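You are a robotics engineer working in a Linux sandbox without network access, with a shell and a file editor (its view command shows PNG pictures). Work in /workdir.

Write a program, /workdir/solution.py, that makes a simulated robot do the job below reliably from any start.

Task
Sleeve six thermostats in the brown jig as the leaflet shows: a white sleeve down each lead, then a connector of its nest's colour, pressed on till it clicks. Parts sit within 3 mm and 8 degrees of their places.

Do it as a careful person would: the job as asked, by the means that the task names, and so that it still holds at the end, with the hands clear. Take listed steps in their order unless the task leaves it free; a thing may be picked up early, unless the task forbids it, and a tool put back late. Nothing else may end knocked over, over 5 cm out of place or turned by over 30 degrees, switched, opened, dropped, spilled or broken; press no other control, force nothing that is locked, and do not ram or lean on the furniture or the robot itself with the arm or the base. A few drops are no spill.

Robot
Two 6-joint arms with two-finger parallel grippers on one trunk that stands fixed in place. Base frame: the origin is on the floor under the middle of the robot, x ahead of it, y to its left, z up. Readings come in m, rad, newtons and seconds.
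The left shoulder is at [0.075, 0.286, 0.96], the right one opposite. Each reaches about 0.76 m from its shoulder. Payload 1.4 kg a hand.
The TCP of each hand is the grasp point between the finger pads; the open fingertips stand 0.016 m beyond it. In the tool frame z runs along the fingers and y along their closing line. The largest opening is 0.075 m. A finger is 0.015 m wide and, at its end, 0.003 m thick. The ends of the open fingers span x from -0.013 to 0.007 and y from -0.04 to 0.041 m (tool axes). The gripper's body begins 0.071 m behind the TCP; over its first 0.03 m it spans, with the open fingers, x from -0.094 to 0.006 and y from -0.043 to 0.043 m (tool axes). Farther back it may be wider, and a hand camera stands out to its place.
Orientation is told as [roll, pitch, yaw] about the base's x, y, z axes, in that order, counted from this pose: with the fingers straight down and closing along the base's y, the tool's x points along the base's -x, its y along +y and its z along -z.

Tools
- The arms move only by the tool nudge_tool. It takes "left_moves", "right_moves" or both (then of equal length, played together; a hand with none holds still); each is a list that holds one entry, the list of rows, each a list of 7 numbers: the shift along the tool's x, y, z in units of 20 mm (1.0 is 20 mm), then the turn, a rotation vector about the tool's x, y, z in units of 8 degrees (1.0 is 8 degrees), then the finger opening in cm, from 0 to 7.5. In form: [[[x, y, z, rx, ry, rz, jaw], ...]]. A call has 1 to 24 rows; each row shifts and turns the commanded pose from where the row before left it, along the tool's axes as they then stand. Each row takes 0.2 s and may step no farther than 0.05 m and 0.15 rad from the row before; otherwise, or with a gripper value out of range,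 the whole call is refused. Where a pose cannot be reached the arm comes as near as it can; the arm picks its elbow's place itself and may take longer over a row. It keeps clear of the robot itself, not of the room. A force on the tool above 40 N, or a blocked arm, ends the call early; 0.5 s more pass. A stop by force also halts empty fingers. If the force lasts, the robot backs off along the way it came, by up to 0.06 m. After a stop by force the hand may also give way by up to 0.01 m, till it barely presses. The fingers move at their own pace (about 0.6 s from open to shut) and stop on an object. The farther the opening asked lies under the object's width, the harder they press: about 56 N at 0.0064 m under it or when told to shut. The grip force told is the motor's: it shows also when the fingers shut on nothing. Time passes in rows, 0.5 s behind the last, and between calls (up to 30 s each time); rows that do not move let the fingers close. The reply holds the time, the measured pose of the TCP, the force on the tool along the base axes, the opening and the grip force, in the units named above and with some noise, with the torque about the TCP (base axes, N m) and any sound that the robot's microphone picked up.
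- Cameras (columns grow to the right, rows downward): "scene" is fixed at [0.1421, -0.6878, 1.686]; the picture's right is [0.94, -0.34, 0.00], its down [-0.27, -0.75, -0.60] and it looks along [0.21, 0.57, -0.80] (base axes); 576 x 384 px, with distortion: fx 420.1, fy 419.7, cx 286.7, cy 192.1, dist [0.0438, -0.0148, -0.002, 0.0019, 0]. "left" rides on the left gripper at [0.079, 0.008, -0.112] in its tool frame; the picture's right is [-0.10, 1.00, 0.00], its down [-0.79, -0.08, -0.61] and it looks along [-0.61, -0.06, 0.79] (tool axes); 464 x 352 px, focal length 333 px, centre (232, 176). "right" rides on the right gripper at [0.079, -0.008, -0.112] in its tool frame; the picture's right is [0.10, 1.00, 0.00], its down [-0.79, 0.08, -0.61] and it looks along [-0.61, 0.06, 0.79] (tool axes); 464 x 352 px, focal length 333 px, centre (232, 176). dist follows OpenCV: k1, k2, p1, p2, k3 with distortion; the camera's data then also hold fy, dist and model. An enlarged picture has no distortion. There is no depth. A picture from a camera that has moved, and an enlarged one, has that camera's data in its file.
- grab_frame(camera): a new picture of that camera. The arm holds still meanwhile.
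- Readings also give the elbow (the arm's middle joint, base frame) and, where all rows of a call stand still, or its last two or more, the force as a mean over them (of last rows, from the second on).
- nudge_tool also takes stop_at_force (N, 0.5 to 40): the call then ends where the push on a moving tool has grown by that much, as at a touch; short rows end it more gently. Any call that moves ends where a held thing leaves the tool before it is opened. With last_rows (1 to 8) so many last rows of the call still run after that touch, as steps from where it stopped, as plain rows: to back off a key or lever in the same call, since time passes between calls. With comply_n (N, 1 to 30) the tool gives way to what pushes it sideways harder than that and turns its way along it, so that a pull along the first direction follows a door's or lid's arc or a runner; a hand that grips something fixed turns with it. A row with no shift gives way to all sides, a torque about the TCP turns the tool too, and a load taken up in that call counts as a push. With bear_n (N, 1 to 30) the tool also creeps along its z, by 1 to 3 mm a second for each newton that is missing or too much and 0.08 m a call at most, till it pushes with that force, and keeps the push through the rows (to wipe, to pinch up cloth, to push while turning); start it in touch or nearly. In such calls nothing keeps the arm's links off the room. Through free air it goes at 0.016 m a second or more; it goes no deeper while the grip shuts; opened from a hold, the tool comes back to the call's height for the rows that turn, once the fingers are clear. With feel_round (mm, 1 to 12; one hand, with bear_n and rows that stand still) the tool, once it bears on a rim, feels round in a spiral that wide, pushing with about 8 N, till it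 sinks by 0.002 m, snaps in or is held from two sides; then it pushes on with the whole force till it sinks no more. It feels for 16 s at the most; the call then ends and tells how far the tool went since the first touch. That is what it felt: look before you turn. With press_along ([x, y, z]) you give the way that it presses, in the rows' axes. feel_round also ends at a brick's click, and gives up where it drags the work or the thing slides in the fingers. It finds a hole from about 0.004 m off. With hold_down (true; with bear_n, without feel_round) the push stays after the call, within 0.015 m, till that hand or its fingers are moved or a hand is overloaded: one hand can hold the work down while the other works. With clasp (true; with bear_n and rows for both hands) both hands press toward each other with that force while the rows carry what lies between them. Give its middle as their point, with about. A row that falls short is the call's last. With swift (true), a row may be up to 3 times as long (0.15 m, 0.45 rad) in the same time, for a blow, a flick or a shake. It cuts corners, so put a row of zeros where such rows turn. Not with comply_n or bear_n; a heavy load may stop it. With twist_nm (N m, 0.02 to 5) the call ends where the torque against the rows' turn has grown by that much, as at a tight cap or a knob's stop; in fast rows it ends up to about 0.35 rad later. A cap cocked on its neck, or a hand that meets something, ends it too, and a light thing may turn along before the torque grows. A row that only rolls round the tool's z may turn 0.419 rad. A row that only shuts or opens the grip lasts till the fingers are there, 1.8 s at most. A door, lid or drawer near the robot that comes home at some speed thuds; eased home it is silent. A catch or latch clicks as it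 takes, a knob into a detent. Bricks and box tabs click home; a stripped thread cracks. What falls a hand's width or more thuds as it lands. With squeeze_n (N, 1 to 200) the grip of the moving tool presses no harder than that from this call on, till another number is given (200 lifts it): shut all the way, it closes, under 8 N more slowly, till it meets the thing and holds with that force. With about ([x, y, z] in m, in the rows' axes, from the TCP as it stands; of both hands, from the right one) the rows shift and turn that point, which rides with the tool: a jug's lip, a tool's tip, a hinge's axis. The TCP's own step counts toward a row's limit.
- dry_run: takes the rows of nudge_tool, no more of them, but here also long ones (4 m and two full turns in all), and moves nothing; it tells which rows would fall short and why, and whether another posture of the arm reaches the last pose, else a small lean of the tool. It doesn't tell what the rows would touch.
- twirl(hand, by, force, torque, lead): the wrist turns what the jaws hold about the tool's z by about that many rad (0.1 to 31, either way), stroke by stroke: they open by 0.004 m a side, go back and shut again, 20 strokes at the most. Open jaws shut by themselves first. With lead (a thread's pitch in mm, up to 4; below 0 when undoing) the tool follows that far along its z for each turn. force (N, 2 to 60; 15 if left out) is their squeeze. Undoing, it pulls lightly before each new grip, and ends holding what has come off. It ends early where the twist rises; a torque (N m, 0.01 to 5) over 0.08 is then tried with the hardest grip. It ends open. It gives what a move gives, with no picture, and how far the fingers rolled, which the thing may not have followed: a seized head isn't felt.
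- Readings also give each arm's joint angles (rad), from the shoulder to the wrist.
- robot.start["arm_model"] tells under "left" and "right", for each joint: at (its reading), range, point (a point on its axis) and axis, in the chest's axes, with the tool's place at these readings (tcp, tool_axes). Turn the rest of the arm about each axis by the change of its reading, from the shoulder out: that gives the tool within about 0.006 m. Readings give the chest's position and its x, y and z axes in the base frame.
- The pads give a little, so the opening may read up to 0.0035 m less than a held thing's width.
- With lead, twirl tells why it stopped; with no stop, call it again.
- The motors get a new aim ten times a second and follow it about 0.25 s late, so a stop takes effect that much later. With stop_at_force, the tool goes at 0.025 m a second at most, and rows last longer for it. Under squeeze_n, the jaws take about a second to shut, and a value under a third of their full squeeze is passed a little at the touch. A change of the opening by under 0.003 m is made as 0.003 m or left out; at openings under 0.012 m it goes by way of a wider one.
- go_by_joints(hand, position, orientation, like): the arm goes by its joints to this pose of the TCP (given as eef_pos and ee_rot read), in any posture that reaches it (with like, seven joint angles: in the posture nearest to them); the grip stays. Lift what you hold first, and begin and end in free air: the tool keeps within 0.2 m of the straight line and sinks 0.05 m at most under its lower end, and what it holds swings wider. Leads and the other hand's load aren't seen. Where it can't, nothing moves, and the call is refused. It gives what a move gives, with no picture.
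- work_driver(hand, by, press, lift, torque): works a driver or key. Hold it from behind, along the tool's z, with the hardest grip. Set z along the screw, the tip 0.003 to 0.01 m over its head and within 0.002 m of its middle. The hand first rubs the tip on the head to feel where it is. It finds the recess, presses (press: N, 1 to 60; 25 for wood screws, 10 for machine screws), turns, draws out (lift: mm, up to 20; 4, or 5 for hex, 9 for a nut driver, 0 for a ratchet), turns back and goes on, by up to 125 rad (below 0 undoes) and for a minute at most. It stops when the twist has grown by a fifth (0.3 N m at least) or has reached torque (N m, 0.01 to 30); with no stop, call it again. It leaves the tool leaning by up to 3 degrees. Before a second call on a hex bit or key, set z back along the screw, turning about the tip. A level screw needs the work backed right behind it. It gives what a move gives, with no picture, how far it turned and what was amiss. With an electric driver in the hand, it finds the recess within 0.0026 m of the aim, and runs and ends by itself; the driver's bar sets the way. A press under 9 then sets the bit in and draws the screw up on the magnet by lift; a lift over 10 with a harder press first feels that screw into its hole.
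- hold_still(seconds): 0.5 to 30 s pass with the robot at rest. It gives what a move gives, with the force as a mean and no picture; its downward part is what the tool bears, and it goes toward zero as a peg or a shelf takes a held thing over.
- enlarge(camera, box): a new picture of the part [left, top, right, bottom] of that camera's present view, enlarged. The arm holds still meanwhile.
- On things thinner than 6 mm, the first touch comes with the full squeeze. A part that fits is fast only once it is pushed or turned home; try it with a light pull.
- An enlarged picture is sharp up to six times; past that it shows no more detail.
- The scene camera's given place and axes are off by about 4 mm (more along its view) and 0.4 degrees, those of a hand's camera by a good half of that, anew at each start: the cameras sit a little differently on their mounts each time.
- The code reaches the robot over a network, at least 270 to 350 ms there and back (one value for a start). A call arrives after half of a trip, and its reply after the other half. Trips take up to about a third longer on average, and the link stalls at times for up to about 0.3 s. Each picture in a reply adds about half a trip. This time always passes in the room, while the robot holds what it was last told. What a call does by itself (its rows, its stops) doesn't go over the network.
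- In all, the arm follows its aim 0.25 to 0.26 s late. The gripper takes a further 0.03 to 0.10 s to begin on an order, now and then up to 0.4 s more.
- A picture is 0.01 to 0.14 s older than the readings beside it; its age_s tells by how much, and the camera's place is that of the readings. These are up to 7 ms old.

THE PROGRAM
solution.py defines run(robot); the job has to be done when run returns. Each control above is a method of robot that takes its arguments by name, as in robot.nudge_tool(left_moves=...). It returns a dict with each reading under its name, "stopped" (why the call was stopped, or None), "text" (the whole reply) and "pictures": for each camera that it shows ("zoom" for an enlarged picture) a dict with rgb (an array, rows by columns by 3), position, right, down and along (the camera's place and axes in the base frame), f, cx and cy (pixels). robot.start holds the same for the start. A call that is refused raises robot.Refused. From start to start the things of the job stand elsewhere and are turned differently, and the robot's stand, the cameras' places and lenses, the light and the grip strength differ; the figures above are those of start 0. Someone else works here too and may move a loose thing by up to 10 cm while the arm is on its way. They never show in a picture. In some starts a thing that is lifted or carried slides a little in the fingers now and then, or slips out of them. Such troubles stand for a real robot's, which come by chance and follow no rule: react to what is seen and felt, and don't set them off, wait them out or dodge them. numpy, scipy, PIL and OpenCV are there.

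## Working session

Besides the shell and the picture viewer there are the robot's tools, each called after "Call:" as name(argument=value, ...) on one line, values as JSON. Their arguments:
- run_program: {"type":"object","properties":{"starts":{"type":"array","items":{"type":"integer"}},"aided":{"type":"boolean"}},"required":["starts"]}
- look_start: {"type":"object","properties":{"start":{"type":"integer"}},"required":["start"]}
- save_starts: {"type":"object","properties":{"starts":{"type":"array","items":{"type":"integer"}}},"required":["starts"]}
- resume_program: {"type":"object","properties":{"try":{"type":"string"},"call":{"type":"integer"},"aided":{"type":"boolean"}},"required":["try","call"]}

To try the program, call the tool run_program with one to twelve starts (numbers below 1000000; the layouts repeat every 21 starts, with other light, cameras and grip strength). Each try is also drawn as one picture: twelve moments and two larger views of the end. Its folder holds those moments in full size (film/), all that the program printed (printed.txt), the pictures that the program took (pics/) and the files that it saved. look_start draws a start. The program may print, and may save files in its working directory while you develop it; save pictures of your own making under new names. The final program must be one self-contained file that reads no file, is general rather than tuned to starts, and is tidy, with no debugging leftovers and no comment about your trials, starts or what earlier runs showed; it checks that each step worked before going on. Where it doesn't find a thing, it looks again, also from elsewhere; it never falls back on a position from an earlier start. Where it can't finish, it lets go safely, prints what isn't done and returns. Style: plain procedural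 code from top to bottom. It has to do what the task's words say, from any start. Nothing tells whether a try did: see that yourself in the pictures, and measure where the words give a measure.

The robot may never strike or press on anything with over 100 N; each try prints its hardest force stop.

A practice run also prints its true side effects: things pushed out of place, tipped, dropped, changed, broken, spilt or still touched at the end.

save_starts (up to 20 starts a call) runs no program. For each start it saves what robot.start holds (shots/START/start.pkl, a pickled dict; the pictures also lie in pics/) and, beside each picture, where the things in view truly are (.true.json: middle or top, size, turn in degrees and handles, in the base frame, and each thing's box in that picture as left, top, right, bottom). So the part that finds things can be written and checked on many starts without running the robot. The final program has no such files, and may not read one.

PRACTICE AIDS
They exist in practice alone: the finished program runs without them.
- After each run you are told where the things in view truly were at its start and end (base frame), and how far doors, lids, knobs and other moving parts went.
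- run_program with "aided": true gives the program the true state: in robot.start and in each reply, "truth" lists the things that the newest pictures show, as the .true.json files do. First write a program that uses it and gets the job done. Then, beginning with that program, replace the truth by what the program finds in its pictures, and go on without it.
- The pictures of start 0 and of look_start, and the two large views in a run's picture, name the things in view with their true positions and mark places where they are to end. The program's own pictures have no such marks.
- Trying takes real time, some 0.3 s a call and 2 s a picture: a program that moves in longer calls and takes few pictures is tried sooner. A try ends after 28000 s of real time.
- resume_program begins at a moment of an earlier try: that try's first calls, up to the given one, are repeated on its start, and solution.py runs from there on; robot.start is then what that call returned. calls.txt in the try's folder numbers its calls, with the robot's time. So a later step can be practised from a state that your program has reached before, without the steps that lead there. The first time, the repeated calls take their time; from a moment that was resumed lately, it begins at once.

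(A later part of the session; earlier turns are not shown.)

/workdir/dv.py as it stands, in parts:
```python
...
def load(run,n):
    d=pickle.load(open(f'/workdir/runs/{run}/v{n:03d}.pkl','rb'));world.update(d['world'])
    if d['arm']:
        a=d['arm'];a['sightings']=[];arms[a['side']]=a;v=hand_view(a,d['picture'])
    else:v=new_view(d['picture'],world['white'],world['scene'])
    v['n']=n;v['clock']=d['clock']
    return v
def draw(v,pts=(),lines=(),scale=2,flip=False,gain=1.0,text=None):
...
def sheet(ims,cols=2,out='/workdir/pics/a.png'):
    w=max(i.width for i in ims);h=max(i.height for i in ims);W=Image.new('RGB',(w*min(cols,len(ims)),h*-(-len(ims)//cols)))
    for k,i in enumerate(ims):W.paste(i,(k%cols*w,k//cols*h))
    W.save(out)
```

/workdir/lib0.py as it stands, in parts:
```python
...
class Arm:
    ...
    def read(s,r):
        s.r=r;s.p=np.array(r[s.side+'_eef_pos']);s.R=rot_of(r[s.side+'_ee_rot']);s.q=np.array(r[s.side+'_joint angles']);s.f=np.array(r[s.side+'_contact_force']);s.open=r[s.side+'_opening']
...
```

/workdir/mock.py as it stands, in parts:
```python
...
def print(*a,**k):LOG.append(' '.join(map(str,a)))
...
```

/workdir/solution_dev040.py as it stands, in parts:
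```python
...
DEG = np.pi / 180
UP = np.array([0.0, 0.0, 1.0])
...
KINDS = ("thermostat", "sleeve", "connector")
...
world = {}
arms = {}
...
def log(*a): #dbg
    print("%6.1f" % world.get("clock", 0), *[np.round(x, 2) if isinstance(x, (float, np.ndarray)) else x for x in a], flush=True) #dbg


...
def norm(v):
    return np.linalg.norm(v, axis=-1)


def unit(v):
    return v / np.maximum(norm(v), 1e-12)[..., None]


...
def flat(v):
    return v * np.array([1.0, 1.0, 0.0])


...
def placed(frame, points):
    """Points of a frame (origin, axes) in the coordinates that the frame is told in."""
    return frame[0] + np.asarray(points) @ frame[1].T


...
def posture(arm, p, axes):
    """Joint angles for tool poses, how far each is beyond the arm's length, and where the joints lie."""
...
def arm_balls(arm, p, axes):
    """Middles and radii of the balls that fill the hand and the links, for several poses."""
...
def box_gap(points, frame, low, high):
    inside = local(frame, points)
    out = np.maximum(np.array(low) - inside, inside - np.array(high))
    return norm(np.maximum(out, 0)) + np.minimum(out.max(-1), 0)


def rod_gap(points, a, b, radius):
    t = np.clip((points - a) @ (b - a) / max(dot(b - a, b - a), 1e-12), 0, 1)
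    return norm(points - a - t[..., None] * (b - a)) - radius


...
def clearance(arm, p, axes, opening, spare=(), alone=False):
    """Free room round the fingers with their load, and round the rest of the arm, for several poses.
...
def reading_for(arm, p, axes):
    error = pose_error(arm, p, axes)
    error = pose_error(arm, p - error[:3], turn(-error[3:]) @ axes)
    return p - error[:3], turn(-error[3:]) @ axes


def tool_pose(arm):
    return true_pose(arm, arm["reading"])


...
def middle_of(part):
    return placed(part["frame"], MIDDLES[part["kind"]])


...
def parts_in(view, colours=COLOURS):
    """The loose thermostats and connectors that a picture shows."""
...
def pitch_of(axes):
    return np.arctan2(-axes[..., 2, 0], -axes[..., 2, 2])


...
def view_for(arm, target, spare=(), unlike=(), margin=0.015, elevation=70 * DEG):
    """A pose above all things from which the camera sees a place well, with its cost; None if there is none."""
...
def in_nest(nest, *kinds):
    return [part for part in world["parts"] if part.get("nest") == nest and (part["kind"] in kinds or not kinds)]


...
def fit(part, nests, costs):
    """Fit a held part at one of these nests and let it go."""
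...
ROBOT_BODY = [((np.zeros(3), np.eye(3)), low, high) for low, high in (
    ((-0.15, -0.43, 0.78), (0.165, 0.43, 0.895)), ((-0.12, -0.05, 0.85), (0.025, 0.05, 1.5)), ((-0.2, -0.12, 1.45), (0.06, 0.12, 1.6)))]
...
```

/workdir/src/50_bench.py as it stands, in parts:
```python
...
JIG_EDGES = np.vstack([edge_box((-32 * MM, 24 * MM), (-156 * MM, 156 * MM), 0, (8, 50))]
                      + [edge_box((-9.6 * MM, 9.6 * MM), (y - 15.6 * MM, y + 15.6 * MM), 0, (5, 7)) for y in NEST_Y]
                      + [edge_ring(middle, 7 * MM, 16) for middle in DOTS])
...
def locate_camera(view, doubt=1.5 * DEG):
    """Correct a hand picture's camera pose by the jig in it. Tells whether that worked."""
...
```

```bash
cd /workdir && cat > t31.py <<'E'
exec(open('/workdir/dv.py').read())
w,a=pickle.load(open('runs/040_start2035/end.pkl','rb'));arms.update(a)
ims=[];vs=[]
for n in (32,33,34,35):
    v=load('040_start2035',n)
    if n%2==0: print(n,locate_camera(v,2*DEG),v.get('fit'))
    else:
        f=[p for p in parts_in(v,['blue']) if norm(flat(middle_of(p)-np.array([.49,-.082,0])))<0.03];print(n,[middle_of(p)*1000 for p in f]);vs.append((v,f[0]))
    ims.append(draw(v,[(placed(world['jig'],JIG_EDGES[:,0]),(0,255,0))],scale=0.9,flip=True))
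sights=[unit(middle_of(p)-v['pose'][0]) for v,p in vs];sq=[np.eye(3)-np.outer(s,s) for s in sights]
print(sights,np.linalg.solve(sum(sq),sq[0]@vs[0][0]['pose'][0]+sq[1]@vs[1][0]['pose'][0])*1000)
sheet(ims,4)
E
python3 t31.py; sed -n 112,128p src/50_bench.py
```

```text
32 True (np.int64(143), np.int64(144), array([ 0.  , -0.  , -0.  , -0.01, -0.02,  0.  ]))
33 [array([484.73, -79.55, 758.5 ])]
34 True (np.int64(200), np.int64(204), array([-0.  ,  0.  , -0.  ,  0.01,  0.  ,  0.  ]))
35 [array([487.5 , -86.88, 758.5 ])]
[array([ 0.36, -0.18, -0.91]), array([ 0.23,  0.43, -0.87])] [489.74 -81.67 747.56]


def locate_camera(view, doubt=1.5 * DEG):
    """Correct a hand picture's camera pose by the jig in it. Tells whether that worked."""
    pixels = view["f"] * doubt
    reach = np.arange(-1, 1.01, min(0.25, view["f"] / 110 / pixels)) * pixels
    shifts = grid(reach, reach)[..., :2].reshape(-1, 1, 2)
    guesses = []
    for roll in np.arange(-(doubt // (2 * DEG)), doubt // (2 * DEG) + 1) * 2 * DEG:
        rolled = moved_camera(view, np.r_[0, 0, 0, roll * view["pose"][1][:, 2]])
        score = jig_score(view, lambda points: project(rolled, placed(world["jig"], points)) + shifts)
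        score -= 0.02 * norm(shifts[:, 0]) / pixels
        swing = np.cross(rays(rolled, view["centre"] + shifts[score.argmax(), 0]), rolled["pose"][1][:, 2])
        guesses.append((score.max(), roll, turn_of(turn(swing) @ turn(roll * view["pose"][1][:, 2]))))
    score, _, spin = max(guesses)
    x = np.r_[0, 0, 0, spin if score > 0.3 else np.zeros(3)]
    edges = placed(world["jig"], JIG_EDGES)
```

View /workdir/pics/a.png

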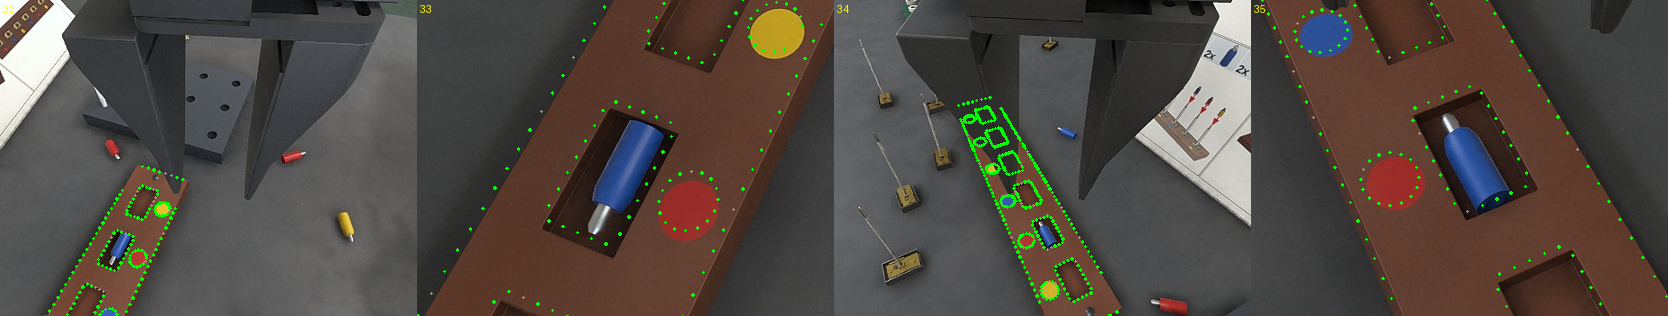

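```bash
cd /workdir && cat > t32.py <<'E'
exec(open('/workdir/dv.py').read())
w,a=pickle.load(open('runs/040_start2027/end.pkl','rb'));arms.update(a)
def say(arm,p,axes,tag):
    m,r=arm_balls(arm,p[None],axes[None]);m=m[0]
    g=np.array([box_gap(m,*b)-r for b in ROBOT_BODY]);i,j=np.unravel_index(g.argmin(),g.shape)
    own=rod_gap(m[:-3],arm['base']-0.07*UP,arm['base'],0.05)-r[:-3]
    print(tag,'p',p*1000,'pitch',round(pitch_of(axes)/DEG),'ang',posture(arm,p,axes)[0]/DEG,'box',i,'ball',j,len(r),m[j]*1000,round(g.min()*1000),'own',own.argmin(),round(own.min()*1000),clearance(arm,p,axes,0.03,alone=True))
for n in (283,287):
    v=load('040_start2027',n);arm=v['arm']
    part=max(in_nest(5),key=lambda one:KINDS.index(one['kind']));t=middle_of(part)
    c=view_for(arm,t,in_nest(5),[unit(t-v['pose'][0])],elevation=35*DEG)
    say(arm,*c[1],'true');say(arm,*reading_for(arm,*c[1]),'read')
w,a=pickle.load(open('runs/040_start2027/end.pkl','rb'));arms.update(a);world.update(w)
arm=arms['right'];say(arm,*tool_pose(arm),'end true');say(arm,*arm['reading'],'end read');print(arm['errors'][10:13]*1000,arm['base'])
E
python3 t32.py; grep -c "meet the robot" runs/03[6-9]_*/log.txt runs/040_*/log.txt | grep -v ":0"; grep -h "out of reach" runs/03[6-9]_*/log.txt runs/040_*/log.txt | sed 's/.*(row [0-9]*: //; s/; short.*//' | sort | uniq -c
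```

```text
true p [ 206.06 -417.27  930.56] pitch 26 ang [-43.63 -32.93 126.13  63.62  12.13 -26.14] box 0 ball 26 35 [  78.98 -391.43 1002.05] 86 own 26 32 (array([0.04]), array([0.03]))
read p [ 199.01 -417.29  933.62] pitch 27 ang [-46.37 -35.14 126.58  64.78  13.4  -26.03] box 0 ball 26 35 [  71.51 -386.82 1002.51] 87 own 26 26 (array([0.04]), array([0.03]))
true p [ 234.62 -378.77  930.56] pitch 26 ang [-17.52 -29.68 124.29  65.61 -17.22  39.46] box 0 ball 26 35 [ 163.04 -270.63 1002.05] 86 own 26 44 (array([0.06]), array([0.04]))
read p [ 229.76 -376.61  932.38] pitch 26 ang [-18.08 -32.43 125.31  66.35 -16.82  41.65] box 0 ball 26 35 [ 160.4  -266.23 1002.61] 87 own 26 43 (array([0.05]), array([0.04]))
end true p [ 197.18 -363.83  807.49] pitch -24 ang [  5.05  13.9  130.29  53.08 -17.47 -37.85] box 0 ball 3 35 [ 201.31 -308.65  881.13] 17 own 3 73 (array([0.01]), array([0.02]))
end read p [ 186.3 -358.5  803.4] pitch -24 ang [  5.79  13.29 132.44  51.81 -16.47 -34.35] box 0 ball 3 35 [ 192.09 -303.59  877.13] 8 own 26 60 (array([0.]), array([0.01]))
[11.58 -2.88  2.86] [ 0.06 -0.3   0.96]
runs/036_start1004/log.txt:6
runs/038_start1019/log.txt:9
runs/040_start2027/log.txt:63
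     28 joint 4 at its end (1 is at the shoulder)
      4 joint 6 at its end (1 is at the shoulder)
     41 the arm can't take that pose from this posture
     22 the arm is stretched
     78 the arm would meet the robot's body
```

```bash
cd /workdir && cat > t33.py <<'E'
exec(open('/workdir/dv.py').read())
import glob
out=[]
for r in ('040_start2027','040_start2022','040_start2023','040_start2024','040_start2033','038_start1019','038_start1014','036_start1004'):
    rows=[]
    for f in sorted(glob.glob('runs/%s/v*.pkl'%r)):
        d=pickle.load(open(f,'rb'));arm=d['arm']
        if not arm:continue
        p,axes=arm['reading'];m,rad=arm_balls(arm,p[None],axes[None]);m=m[0]
        own=rod_gap(m[:-3],arm['base']-0.07*UP,arm['base'],0.05)-rad[:-3]
        J=posture(arm,p,axes)[2]
        up=(rod_gap(m[:-8],J['shoulder'],J['elbow'],0.04)-rad[:-8])
        g=box_gap(m,*ROBOT_BODY[0])-rad
        rows.append((own.min()*1000,own.argmin(),up.min()*1000,up.argmin(),g.min()*1000,g.argmin(),int(f[-7:-4])))
    R=np.array(rows)
    print(r,'own',[tuple(x) for x in R[np.argsort(R[:,0])[:7:2]][:,[0,1,6]].astype(int).tolist()],'upper',[tuple(x) for x in R[np.argsort(R[:,2])[:5:2]][:,[2,3,6]].astype(int).tolist()],'plate',[tuple(x) for x in R[np.argsort(R[:,4])[:5:2]][:,[4,5,6]].astype(int).tolist()])
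E
python3 t33.py; for r in 036_start1004 038_start1019; do grep -B1 -A1 "meet the robot" runs/$r/log.txt | sed 's/TEXT nudge_tool.*can: //' | cut -c1-130 | head -14; done
```

```text
040_start2027 own [(16, 26, 199), (22, 26, 31), (24, 26, 186), (25, 26, 288)] upper [(11, 26, 199), (14, 26, 31), (17, 26, 55)] plate [(-6, 26, 358), (4, 26, 356), (13, 26, 285)]
040_start2022 own [(38, 26, 30), (57, 26, 372), (59, 26, 32), (65, 26, 335)] upper [(26, 26, 30), (32, 26, 32), (36, 26, 378)] plate [(22, 3, 444), (24, 3, 446), (29, 26, 406)]
040_start2023 own [(23, 26, 190), (40, 26, 508), (44, 3, 350), (44, 3, 349)] upper [(19, 26, 191), (33, 26, 508), (37, 3, 350)] plate [(20, 26, 380), (24, 26, 71), (25, 26, 142)]
040_start2024 own [(14, 26, 339), (15, 26, 343), (15, 26, 345), (65, 26, 215)] upper [(9, 26, 339), (9, 26, 344), (9, 26, 345)] plate [(14, 26, 203), (14, 26, 201), (28, 26, 230)]
040_start2033 own [(30, 26, 316), (44, 26, 318), (45, 29, 110), (45, 29, 108)] upper [(21, 26, 316), (37, 26, 318), (46, 26, 189)] plate [(15, 26, 118), (16, 26, 259), (16, 26, 261)]
038_start1019 own [(11, 26, 604), (15, 26, 477), (20, 26, 333), (21, 26, 445)] upper [(2, 26, 54), (6, 26, 604), (8, 26, 477)] plate [(0, 28, 372), (9, 26, 306), (10, 28, 370)]
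038_start1014 own [(34, 26, 446), (44, 29, 519), (45, 29, 523), (45, 29, 509)] upper [(25, 26, 446), (47, 26, 18), (48, 26, 46)] plate [(-5, 29, 527), (8, 29, 513), (11, 29, 511)]
036_start1004 own [(7, 26, 198), (11, 26, 390), (12, 29, 134), (14, 26, 258)] upper [(1, 26, 197), (3, 26, 390), (5, 26, 258)] plate [(5, 26, 357), (6, 26, 356), (6, 26, 367)]
2238.7   press 362 11.0 [ 1.42 -1.1  -8.56] [-0.02 -0.01  0.  ] 0.87 [ 0.5 -0.5 11.2] 21.94
2238.7    row 2 (row 2: the arm would meet the robot's body; short by 0.003 m and 0.017 rad)"]
2240.4   press 363 15.0 [ 1.85 -1.83 -8.72] [-0.12 -0.06  0.  ] 0.87 [0.9 1.1 9.3] 33.33
2240.4    row 1 (row 1: the arm would meet the robot's body; short by 0.003 m and 0.017 rad)"]
2241.9   press 364 19.0 [ 2.13 -2.29 -8.88] [-0.58 -0.31  0.  ] 0.87 [1.9 0.7 9.9] 43.82
2241.9    row 1 (row 1: the arm would meet the robot's body; short by 0.003 m and 0.017 rad)"]
2243.3   press 365 23.0 [ 2.43 -2.76 -9.06] [-1.05 -0.56  0.  ] 0.87 [1.  0.7 9.1] 54.34
2243.3    row 1 (row 1: the arm would meet the robot's body; short by 0.003 m and 0.017 rad)"]
2244.8   press 366 27.0 [ 2.74 -3.29 -9.25] [-1.51 -0.81  0.  ] 0.87 [ 0.4  1.2 10.7] 64.98
2244.8    row 1 (row 1: the arm would meet the robot's body; short by 0.004 m and 0.017 rad)"]
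2246.3   press 367 31.0 [ 3.11 -3.8  -9.44] [-1.93 -1.04  0.  ] 0.87 [1.3 0.6 9.7] 75.7
2246.3    row 1 (row 1: the arm would meet the robot's body; short by 0.004 m and 0.017 rad)"]
2247.8   press 368 35.0 [ 3.4  -4.31 -9.61] [-2.34 -1.25  0.  ] 0.87 [1.  0.4 9.1] 86.47
1698.5   press 316 15.0 [ 2.5  -1.48 -6.89] [0.45 0.24 0.  ] 0.9 [ 1.   0.8 14.2] 29.16
1698.5    row 3 (row 3: the arm would meet the robot's body; short by 0.004 m and 0.017 rad)"]
1700.6   press 317 19.0 [ 2.94 -1.7  -7.19] [0.17 0.09 0.  ] 0.89 [ 1.   1.8 14. ] 40.0
--
2104.6   verify sleeve 397 0.14 0.15
2104.6    row 11 (row 11: the arm would meet the robot's body; short by 0.011 m and 0.122 rad)"]
2109.3    row 1 (row 1: the arm would meet the robot's body; short by 0.01 m and 0.14 rad)"]
2110.4    row 1 (row 1: the arm would meet the robot's body; short by 0.01 m and 0.14 rad)"]
2111.4    row 1 (row 1: the arm would meet the robot's body; short by 0.01 m and 0.14 rad)"]
2112.5 off goal right [ -2.18 -19.14   1.56] [-2.71 -5.24 14.76]
--
3268.4 VERIFIED connector 4 [np.True_]
3268.4    row 1 (row 1: the arm would meet the robot's body; short by 0.012 m and 0.07 rad)"]
3271.3    row 1 (row 1: the arm would meet the robot's body; short by 0.023 m and 0.14 rad)"]
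```

```bash
cd /workdir && cat > t34.py <<'E'
import glob,re,collections,numpy as np
rows=[]
for r in sorted(glob.glob('runs/03[6-9]_*')+glob.glob('runs/040_*')):
    try:L=open(r+'/log.txt').read().splitlines()
    except: continue
    cur=[];snap=None;fit=''
    for l in L+['']:
        if 'FIT connector' in l or 'PRESS AGAIN' in l:fit=l
        if '  press ' in l and 'TEXT' not in l:
            w=l.replace('[',' ').replace(']',' ').split();cur.append((float(w[3]),float(w[-1]),float(w[4]),float(w[5]),float(w[6]),float(w[-2])))
        elif 'snap' in l and 'TEXT' in l:snap=len(cur)
        elif 'TEXT' in l:pass
        elif cur:
            c=np.array(cur);k=min(1,len(c)-1)
            rows.append((round(c[k,1]/(c[k,0]-3),1),snap is not None,c[-1,0],c[-1,1],round(np.hypot(*c[-1,2:4]),1),c[-1,4],r[5:],fit[:40]));cur=[];snap=None
        elif 'on lead?' in l:snap=None
h=collections.defaultdict(lambda:[0,0])
for x in rows:h[int(x[0])][x[1]]+=1
print(sorted(h.items()))
for x in sorted(rows):
    if not x[1]:print(*x)
print(sorted(collections.Counter(x[2] for x in rows if x[1]).items()))
E
python3 t34.py
```

```text
[(0, [1, 0]), (1, [6, 21]), (2, [3, 27]), (3, [2, 106]), (4, [4, 48]), (5, [7, 7]), (6, [14, 4]), (7, [4, 0])]
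0.9 False 37.0 18.73 0.3 -5.56 038_start1019 2561.4 PRESS AGAIN 3 right
1.0 False 11.0 7.79 2.4 -20.37 037_start7 2056.7 FIT connector 2 1.41 82.43
1.0 False 38.0 17.18 0.2 -6.23 038_start1019 2664.3 PRESS AGAIN 3 right
1.4 False 37.0 37.07 0.4 -7.36 038_start1019 2608.8 PRESS AGAIN 3 right
1.5 False 38.0 17.58 1.3 -5.78 040_start2023 3093.7 PRESS AGAIN 3 right
1.6 False 35.0 33.99 0.1 -4.2 040_start2023 3040.8 PRESS AGAIN 3 right
1.7 False 36.0 39.34 0.6 -5.13 038_start1019 2506.9 PRESS AGAIN 3 right
2.1 False 33.0 42.43 0.6 -2.71 040_start2023 2900.2 PRESS AGAIN 3 right
2.5 False 31.0 88.85 4.3 -7.71 038_start1019 1638.6 FIT connector 3 1.3 74.85
2.7 False 35.0 86.47 5.5 -9.61 036_start1004 2200.5 FIT connector 5 0.54 67.23
3.2 False 11.0 25.73 2.7 -4.65 040_start2027 1816.7 FIT connector 5 2.42 75.0
3.3 False 26.0 67.52 3.3 -12.08 040_start2023 1559.8 FIT connector 2 0.11 67.21
4.0 False 26.0 80.51 2.3 -7.38 040_start2020 1865.8 FIT connector 2 0.0 74.6
4.2 False 23.0 75.87 4.5 -8.33 036_start1010 1388.3 FIT connector 0 0.0 74.76
4.7 False 20.0 77.46 2.5 -7.68 038_start1011 1701.0 FIT connector 0 0.0 74.7
4.8 False 21.0 82.14 2.1 -6.26 038_start1017 1077.4 FIT connector 0 0.0 82.58
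5.0 False 19.0 76.44 7.3 -5.77 036_start1009 1513.8 FIT connector 2 0.0 82.8
5.4 False 15.0 65.35 8.7 -5.85 036_start1005 1598.3 FIT connector 1 0.0 74.92
5.4 False 17.0 72.44 2.6 -7.19 038_start1020 1832.6 FIT connector 2 0.0 74.88
5.6 False 15.0 65.72 2.8 -7.06 040_start2024 2318.8 FIT connector 5 0.0 74.93
5.7 False 16.0 72.45 2.4 -5.86 038_start1016 2012.1 FIT connector 5 0.0 74.5
5.8 False 15.0 69.69 6.9 -6.88 038_start1011 2163.7 FIT connector 3 0.0 74.59
5.8 False 16.0 74.36 6.1 -7.33 037_start10 2195.8 FIT connector 2 0.0 75.12
6.0 False 15.0 71.76 4.1 -6.61 036_start1008 1692.4 FIT connector 5 0.0 75.06
6.0 False 15.0 72.46 5.8 -6.83 038_start1020 2329.5 FIT connector 3 0.0 74.64
6.0 False 15.0 72.93 5.5 -7.34 037_start14 2185.9 FIT connector 1 0.0 74.89
6.0 False 15.0 74.53 5.7 -4.89 038_start1020 2038.3 FIT connector 4 0.0 74.62
6.1 False 11.0 49.02 6.0 -8.5 040_start2023 2573.0 FIT connector 3 0.02 60.3
6.2 False 11.0 49.45 5.2 -8.12 040_start2023 2778.6 FIT connector 3 0.0 74.78
6.2 False 15.0 74.52 6.3 -6.12 038_start1018 2238.3 FIT connector 3 0.0 74.53
6.2 False 15.0 74.68 8.0 -5.1 036_start1007 1791.1 FIT connector 3 0.0 74.93
6.3 False 15.0 77.39 7.2 -6.16 036_start1001 2262.0 FIT connector 3 0.0 74.75
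6.4 False 11.0 51.53 5.4 -6.23 040_start2023 2224.7 FIT connector 3 0.0 74.46
6.4 False 16.0 80.7 6.5 -6.27 037_start10 2454.5 FIT connector 3 0.0 74.47
6.6 False 15.0 79.27 5.0 -6.0 038_start1021 1610.8 FIT connector 2 0.0 74.86
6.8 False 11.0 54.35 8.3 -5.6 036_start1006 1884.6 FIT connector 4 0.0 74.71
6.8 False 12.0 62.64 2.3 -5.44 037_start14 2565.9 FIT connector 3 0.0 74.92
7.1 False 12.0 65.48 2.6 -5.35 038_start1013 1957.8 FIT connector 5 0.0 75.08
7.1 False 15.0 85.34 4.8 -5.84 040_start2032 2303.5 FIT connector 4 1.0 82.45
7.3 False 13.0 68.39 1.3 1.37 038_start1019 2371.6 FIT connector 3 0.0 82.3
7.4 False 12.0 68.28 2.5 -5.09 038_start1019 2868.6 FIT connector 4 0.0 82.2
[(np.float64(11.0), 10), (np.float64(12.0), 1), (np.float64(15.0), 71), (np.float64(16.0), 7), (np.float64(17.0), 1), (np.float64(19.0), 62), (np.float64(20.0), 9), (np.float64(21.0), 1), (np.float64(22.0), 8), (np.float64(23.0), 21), (np.float64(24.0), 2), (np.float64(25.0), 1), (np.float64(26.0), 5), (np.float64(27.0), 8), (np.float64(28.0), 1), (np.float64(29.0), 1), (np.float64(30.0), 1), (np.float64(31.0), 1), (np.float64(32.0), 1), (np.float64(34.0), 1)]
```

```bash
cd /workdir; wc -l src/*; cat build.py; cat ed.py; cat mk.sh
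```

```text
    38 src/00_head.py
    61 src/10_geom.py
    71 src/20_kin.py
   121 src/25_room.py
   245 src/30_move.py
   178 src/40_see.py
   169 src/50_bench.py
   237 src/60_parts.py
   331 src/62_survey.py
   206 src/63_strays.py
   418 src/65_plan.py
   211 src/70_handle.py
   353 src/75_fit.py
    95 src/80_start.py
   237 src/90_job.py
  2971 total
import sys,glob,re
final='final' in sys.argv
extra=[a for a in sys.argv[1:] if a.endswith('.py')]
files=sorted(glob.glob('/workdir/src/*.py'))
txt=''.join(open(f).read() for f in files)
if final: txt=''.join(l for l in txt.splitlines(True) if not l.rstrip().endswith('#dbg'))
open('/workdir/core.py','w').write(txt)
for e in extra: txt+='\n\n'+open(e).read()
if 'core' not in sys.argv: open('/workdir/solution.py','w').write(txt)
compile(txt,'solution.py','exec')
def sub(f,a,b,n=1):
    f='/workdir/src/'+f;t=open(f).read();assert t.count(a)>=1,(f,a)
    assert n==0 or t.count(a)==1,('ambiguous',f,a)
    open(f,'w').write(t.replace(a,b))
def cut(f,name,new):
    import re
    f='/workdir/src/'+f;t=open(f).read();m=re.search(r'^def '+name+r'\(.*?(?=^\n\n\S|\Z)',t,re.S|re.M);assert m,name
    open(f,'w').write(t[:m.start()]+new.strip('\n')+'\n'+t[m.end():] if new else t[:m.start()]+t[m.end()+2:])
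#!/bin/bash
# mk.sh layouts...
cd /workdir; python3 build.py core; echo "$@" | tr ' ' '\n' | xargs -P2 -n1 python3 mock.py 2>&1 | sort -n | cut -c1-${W:-260}
```

```bash
cd /workdir; cat src/00_head.py src/10_geom.py src/20_kin.py src/25_room.py
```

```text
"""Sleeve six thermostats in the brown jig.

The thermostats go into the nests, then a sleeve down each lead, then a connector of the
nest's colour onto each lead. Lengths are in metres. Places are told in a frame that is
tied to the jig as the scene camera sees it; the arms' readings are corrected to that frame.
"""
import pickle, time, traceback #dbg
import cv2
import numpy as np
from scipy import ndimage
from scipy.spatial.transform import Rotation

MM = 0.001
DEG = np.pi / 180
UP = np.array([0.0, 0.0, 1.0])
TOOL_DOWN = np.diag([-1.0, 1.0, -1.0])
SIDES = ("right", "left")
COLOURS = ("red", "yellow", "blue")
KINDS = ("thermostat", "sleeve", "connector")

TABLE = 0.74
JIG_TOP = TABLE + 14 * MM
NEST_FLOOR = TABLE + 9 * MM
HOLDER_TOP = TABLE + 20 * MM
HOLE_DEPTH = 16 * MM
NEST_Y = (2.5 - np.arange(6)) * 48 * MM
HOLDER_SLEEVES = np.array([(x, y, 0) for x in (22, 66) for y in (42, 0, -42)]) * MM
HOLDER_HOLES = np.array([(x, y, 0) for x in (-24, -66) for y in (42, 0, -42)]) * MM

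# What is known of the room and of the two arms; filled in by run.
world = {}
arms = {}


class Trouble(Exception):
    """A step did not work out and may be tried anew."""
def log(*a): #dbg
    print("%6.1f" % world.get("clock", 0), *[np.round(x, 2) if isinstance(x, (float, np.ndarray)) else x for x in a], flush=True) #dbg


# ---------------------------------------------------------------- geometry

def norm(v):
    return np.linalg.norm(v, axis=-1)


def unit(v):
    return v / np.maximum(norm(v), 1e-12)[..., None]


def dot(a, b):
    return np.sum(a * b, axis=-1)


def flat(v):
    return v * np.array([1.0, 1.0, 0.0])


def turn(vector):
    return Rotation.from_rotvec(vector).as_matrix()


def turn_of(matrix):
    return Rotation.from_matrix(matrix).as_rotvec()


def yawed(angle):
    return turn(np.multiply.outer(angle, UP))


def heading(v):
    return np.arctan2(v[..., 1], v[..., 0])


def wrap(angle):
    return (angle + np.pi) % (2 * np.pi) - np.pi


def tool_axes(yaw, pitch):
    """Tool axes with the fingers leaning by pitch from straight down toward the heading yaw."""
    return yawed(yaw) @ turn(np.multiply.outer(pitch, [0.0, -1.0, 0.0])) @ TOOL_DOWN


def placed(frame, points):
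    """Points of a frame (origin, axes) in the coordinates that the frame is told in."""
    return frame[0] + np.asarray(points) @ frame[1].T


def local(frame, points):
    return (np.asarray(points) - frame[0]) @ frame[1]


def jacobian(function, x, step=1e-5):
    value = function(x)
    return value, np.stack([(function(x + e) - value) / step for e in np.eye(len(x)) * step], -1)


def combinations(*choices):
    return [values.ravel() for values in np.meshgrid(*choices, indexing="ij")]


# ---------------------------------------------------------------- kinematics

def new_arm(side, start):
    model = start["arm_model"][side]
    moving = [0, 1, 3, 4, 5, 6]
    chest = np.array(start["chest position"])
    points = np.array(model["point"])[moving] + chest
    axes = unit(np.array(model["axis"])[moving])
    tcp = np.array(model["tcp"]) + chest
    frame = Rotation.from_matrix(np.array(model["tool_axes"]).T).as_matrix()
    wrist = points[4] + axes[4] * dot(points[5] - points[4], axes[4])
    arm = dict(side=side, base=flat(points[0]) + UP * points[1][2], wrist=frame.T @ (wrist - tcp),
               links=(norm(flat(points[1] - points[0])), norm(points[2] - points[1]),
                      norm(points[3] - points[2]), norm(wrist - points[3])),
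               jaw=0.075, load=None, errors=np.zeros(len(ERROR_SPREAD)), sightings=[], slack=0.0, parked=0, parking=False,
               hemmed_in=0, shift=np.zeros(3), white=np.ones(3))
    across = np.cross(UP, unit(flat(wrist - arm["base"])))
    senses = np.sign(dot(axes, np.array([UP, across, across, across, np.cross(wrist - points[3], across), frame[:, 2]])))
    limits = (np.array(model["range"])[moving] - np.array(model["at"])[moving][:, None]) * senses[:, None]
    arm["limits"] = np.sort(limits + posture(arm, tcp, frame)[0][:, None], axis=1)
    # With the hand turned square to the arm, two joints line up and the wrist swings wildly.
    arm["limits"][4] = arm["limits"][4].clip(-80 * DEG, 80 * DEG)
    camera = start["pictures"][side]
    lens = frame.T @ np.stack([camera["right"], camera["down"], camera["along"]], 1)
    arm["mount"] = (local((tcp, frame), camera["position"]), Rotation.from_matrix(lens).as_matrix())
    return arm


def posture(arm, p, axes):
    """Joint angles for tool poses, how far each is beyond the arm's length, and where the joints lie."""
    reach, upper, fore, link = arm["links"]
    wrist = p + axes @ arm["wrist"]
    out = unit(flat(wrist - arm["base"]))
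    across = np.cross(UP, out)
    z = axes[..., 2]
    ahead = unit(z - dot(z, across)[..., None] * across)
    knuckle = wrist - link * ahead
    shoulder = arm["base"] + reach * out
    u, v = dot(knuckle - shoulder, out), (knuckle - shoulder)[..., 2]
    bend = np.arccos(np.clip((u * u + v * v - upper ** 2 - fore ** 2) / (2 * upper * fore), -1, 1))
    lift = np.arctan2(u, v) - np.arctan2(fore * np.sin(bend), upper + fore * np.cos(bend))
    pitch = np.arctan2(dot(ahead, out), ahead[..., 2]) % (2 * np.pi) - lift - bend
    pivot = np.cross(ahead, across)
    roll = np.arctan2(dot(np.cross(axes[..., 0], pivot), z), -dot(pivot, axes[..., 0]))
    angles = np.stack([heading(out), lift, bend, pitch, np.arcsin(np.clip(dot(z, across), -1, 1)), roll], -1)
    elbow = shoulder + upper * (np.sin(lift)[..., None] * out + np.cos(lift)[..., None] * UP)
    joints = dict(shoulder=shoulder, elbow=elbow, knuckle=knuckle, wrist=wrist, across=across, pivot=pivot)
    return angles, np.hypot(u, v) - upper - fore, joints


def pose_at(arm, angles):
    reach, upper, fore, link = arm["links"]
    swing, lift, bend, pitch, side, roll = angles
    out = np.array([np.cos(swing), np.sin(swing), 0.0])
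    across = np.cross(UP, out)
    along = [np.sin(a) * out + np.cos(a) * UP for a in np.cumsum([lift, bend, pitch])]
    z = np.cos(side) * along[2] + np.sin(side) * across
    x = turn(z * roll) @ np.cross(across, along[2])
    axes = np.stack([x, np.cross(z, x), z], 1)
    wrist = arm["base"] + reach * out + upper * along[0] + fore * along[1] + link * along[2]
    return wrist - axes @ arm["wrist"], axes


def joint_room(arm, p, axes):
    """Angle that is left to the nearest joint stop in true poses; below zero out of reach."""
    angles, beyond, _ = posture(arm, p - arm["errors"][FOOT_SHIFT], axes)
    angles = angles - arm["errors"][JOINT_OFFSETS]
    room = np.minimum(angles - arm["limits"][:, 0], arm["limits"][:, 1] - angles).min(-1)
    return np.minimum(room, -beyond * 12)


# ---------------------------------------------------------------- keeping clear

# The robot itself keeps the links of one arm this much farther from the other arm than their size asks.
LINK_MARGIN = 0.03
PARKING_SWINGS = (0.9, 1.6)


def parked_pose(arm, swing):
    return pose_at(arm, [np.sign(arm["base"][1]) * swing, -0.5, 1.9, 1.2, 0, 0])


def finger_balls(opening):
    """Balls (x, y, z, radius) that fill the two fingers, in the tool's frame; ever more amply toward their roots."""
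    balls = []
    for z, ample in ((14.5, 1), (11, 1), (6, 1.05), (0, 1.15), (-7, 1.3), (-15, 1.4), (-24, 1.45), (-34, 1.45), (-46, 1.45), (-60, 1.4)):
        thick = 2.7 + 0.23 * (16 - z)
        back = -6 - 1.1 * (16 - z) + 0.7 * thick
        for x in np.linspace(7 - thick / 2, back, int((7 - back) / max(thick, 4.5)) + 2):
            balls += [(x, s * (opening / MM + thick) / 2, z, ample * thick / 2) for s in (-1, 1)]
    return np.array(balls) * MM


def hand_balls(arm):
    balls = [(x, y, -86, 19) for x in (-8, -32, -56, -80) for y in (-32, -11, 11, 32)]
    balls += [(-44, 0, z, 34) for z in (-115, -145, -175)]
    beside = arm["mount"][0][1] / MM
    balls += [(x, beside, -124, 9) for x in (0, 11, 22, 33, 44, 55, 66)] + [(85, beside, -121, 21)]
    return np.array(balls) * MM


def arm_balls(arm, p, axes):
    """Middles and radii of the balls that fill the hand and the links, for several poses."""
    hand = hand_balls(arm)
    joints = posture(arm, p, axes)[2]
    links = [joints["wrist"] + 0.05 * joints["pivot"], joints["wrist"]]
    links += [joints["knuckle"] + t * (joints["elbow"] - joints["knuckle"]) for t in (0, 0.25, 0.5, 0.75, 1)]
    links += [(joints["elbow"] + joints["shoulder"]) / 2]
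    middles = np.concatenate([p[:, None] + hand[:, :3] @ axes.transpose(0, 2, 1), np.stack(links, 1)], 1)
    return middles, np.r_[hand[:, 3], np.array([50, 38, 48, 42, 42, 42, 55, 45]) * MM]


def box_gap(points, frame, low, high):
    inside = local(frame, points)
    out = np.maximum(np.array(low) - inside, inside - np.array(high))
    return norm(np.maximum(out, 0)) + np.minimum(out.max(-1), 0)


def rod_gap(points, a, b, radius):
    t = np.clip((points - a) @ (b - a) / max(dot(b - a, b - a), 1e-12), 0, 1)
    return norm(points - a - t[..., None] * (b - a)) - radius


def room_gap(points, spare=()):
    """Distance from points to the bench and to what stands on it, but for the parts to be spared."""
    gap = points[..., 2] - TABLE
    for box in world["boxes"]:
        gap = np.minimum(gap, box_gap(points, *box))
    low = points[..., 2] < TABLE + 0.2
    some, least = points[low], gap[low]
    for part in world["parts"]:
        if not part.get("held") and not any(part is other for other in spare):
            if len(some) and norm(flat(some - part["frame"][0])).min() < 0.15:
                for rod in rods_of(part):
                    least = np.minimum(least, rod_gap(some, *rod))
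    gap[low] = least
    return gap


def clearance(arm, p, axes, opening, spare=(), alone=False):
    """Free room round the fingers with their load, and round the rest of the arm, for several poses.

    With alone, the other arm is taken to be parked.
    """
    p, axes = np.reshape(p, (-1, 3)), np.reshape(axes, (-1, 3, 3))
    fingers = finger_balls(opening)
    if arm["load"] is not None:
        fingers = np.vstack([fingers, arm["load"]])
    tips = p[:, None] + fingers[:, :3] @ axes.transpose(0, 2, 1)
    middles, radii = arm_balls(arm, p, axes)
    near = (room_gap(tips, spare) - fingers[:, 3]).min(1)
    far = (room_gap(middles, spare) - radii).min(1)
    own = rod_gap(middles[:, :-3], arm["base"] - 0.07 * UP, arm["base"], 0.05) - radii[:-3]
    shoulder, elbow = (posture(arm, p, axes)[2][name][:, None] for name in ("shoulder", "elbow"))
    for t in (0.3, 0.55, 0.8):
        hand = norm(middles[:, :-8] - shoulder - t * (elbow - shoulder)) - radii[:-8] - 0.04
        far = np.minimum(far, hand.min(1))
    far = np.minimum(far, own.min(1))
    other = other_arm(arm)
    if not alone:
        return near, np.minimum(far, arms_gap(arm, p, axes, opening, other, tool_pose(other)) - 0.01)
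    close = norm(flat(p - other["base"])) < 0.45
    if close.any():
        gap = arms_gap(arm, p[close], axes[close], opening, other, parked_pose(other, PARKING_SWINGS[-1]))
        far[close] = np.minimum(far[close], gap - 0.02)
    return near, far


def arms_gap(arm, p, axes, opening, other, other_pose):
    def balls(which, at, turned, jaw):
        middles, radii = arm_balls(which, at, turned)
        fingers = np.array([(x, s * (jaw / MM / 2 + 6), z, r) for s in (-1, 1)
                            for x, z, r in ((0, 4, 14), (-14, -22, 24), (-12, -52, 22), (-46, -46, 24), (-80, -62, 20))]) * MM
        tips = at[:, None] + fingers[:, :3] @ turned.transpose(0, 2, 1)
        radii[-6:] += LINK_MARGIN
        return np.concatenate([middles, tips], 1), np.r_[radii, fingers[:, 3]]

    mine, my_radii = balls(arm, np.reshape(p, (-1, 3)), np.reshape(axes, (-1, 3, 3)), opening)
    theirs, their_radii = balls(other, other_pose[0][None], other_pose[1][None], other["jaw"])
    return (norm(mine[:, :, None] - theirs[0]) - my_radii[:, None] - their_radii).min((1, 2))


def lowest_point(arm, p, axes):
    p, axes = np.reshape(p, (-1, 3)), np.reshape(axes, (-1, 3, 3))
    balls = np.vstack([finger_balls(arm["jaw"]), hand_balls(arm)] + [arm["load"]] * (arm["load"] is not None))
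    return (p[:, None, 2] + axes[:, 2] @ balls[:, :3].T - balls[:, 3]).min(1)


def other_arm(arm):
    return arms["left" if arm["side"] == "right" else "right"]
```

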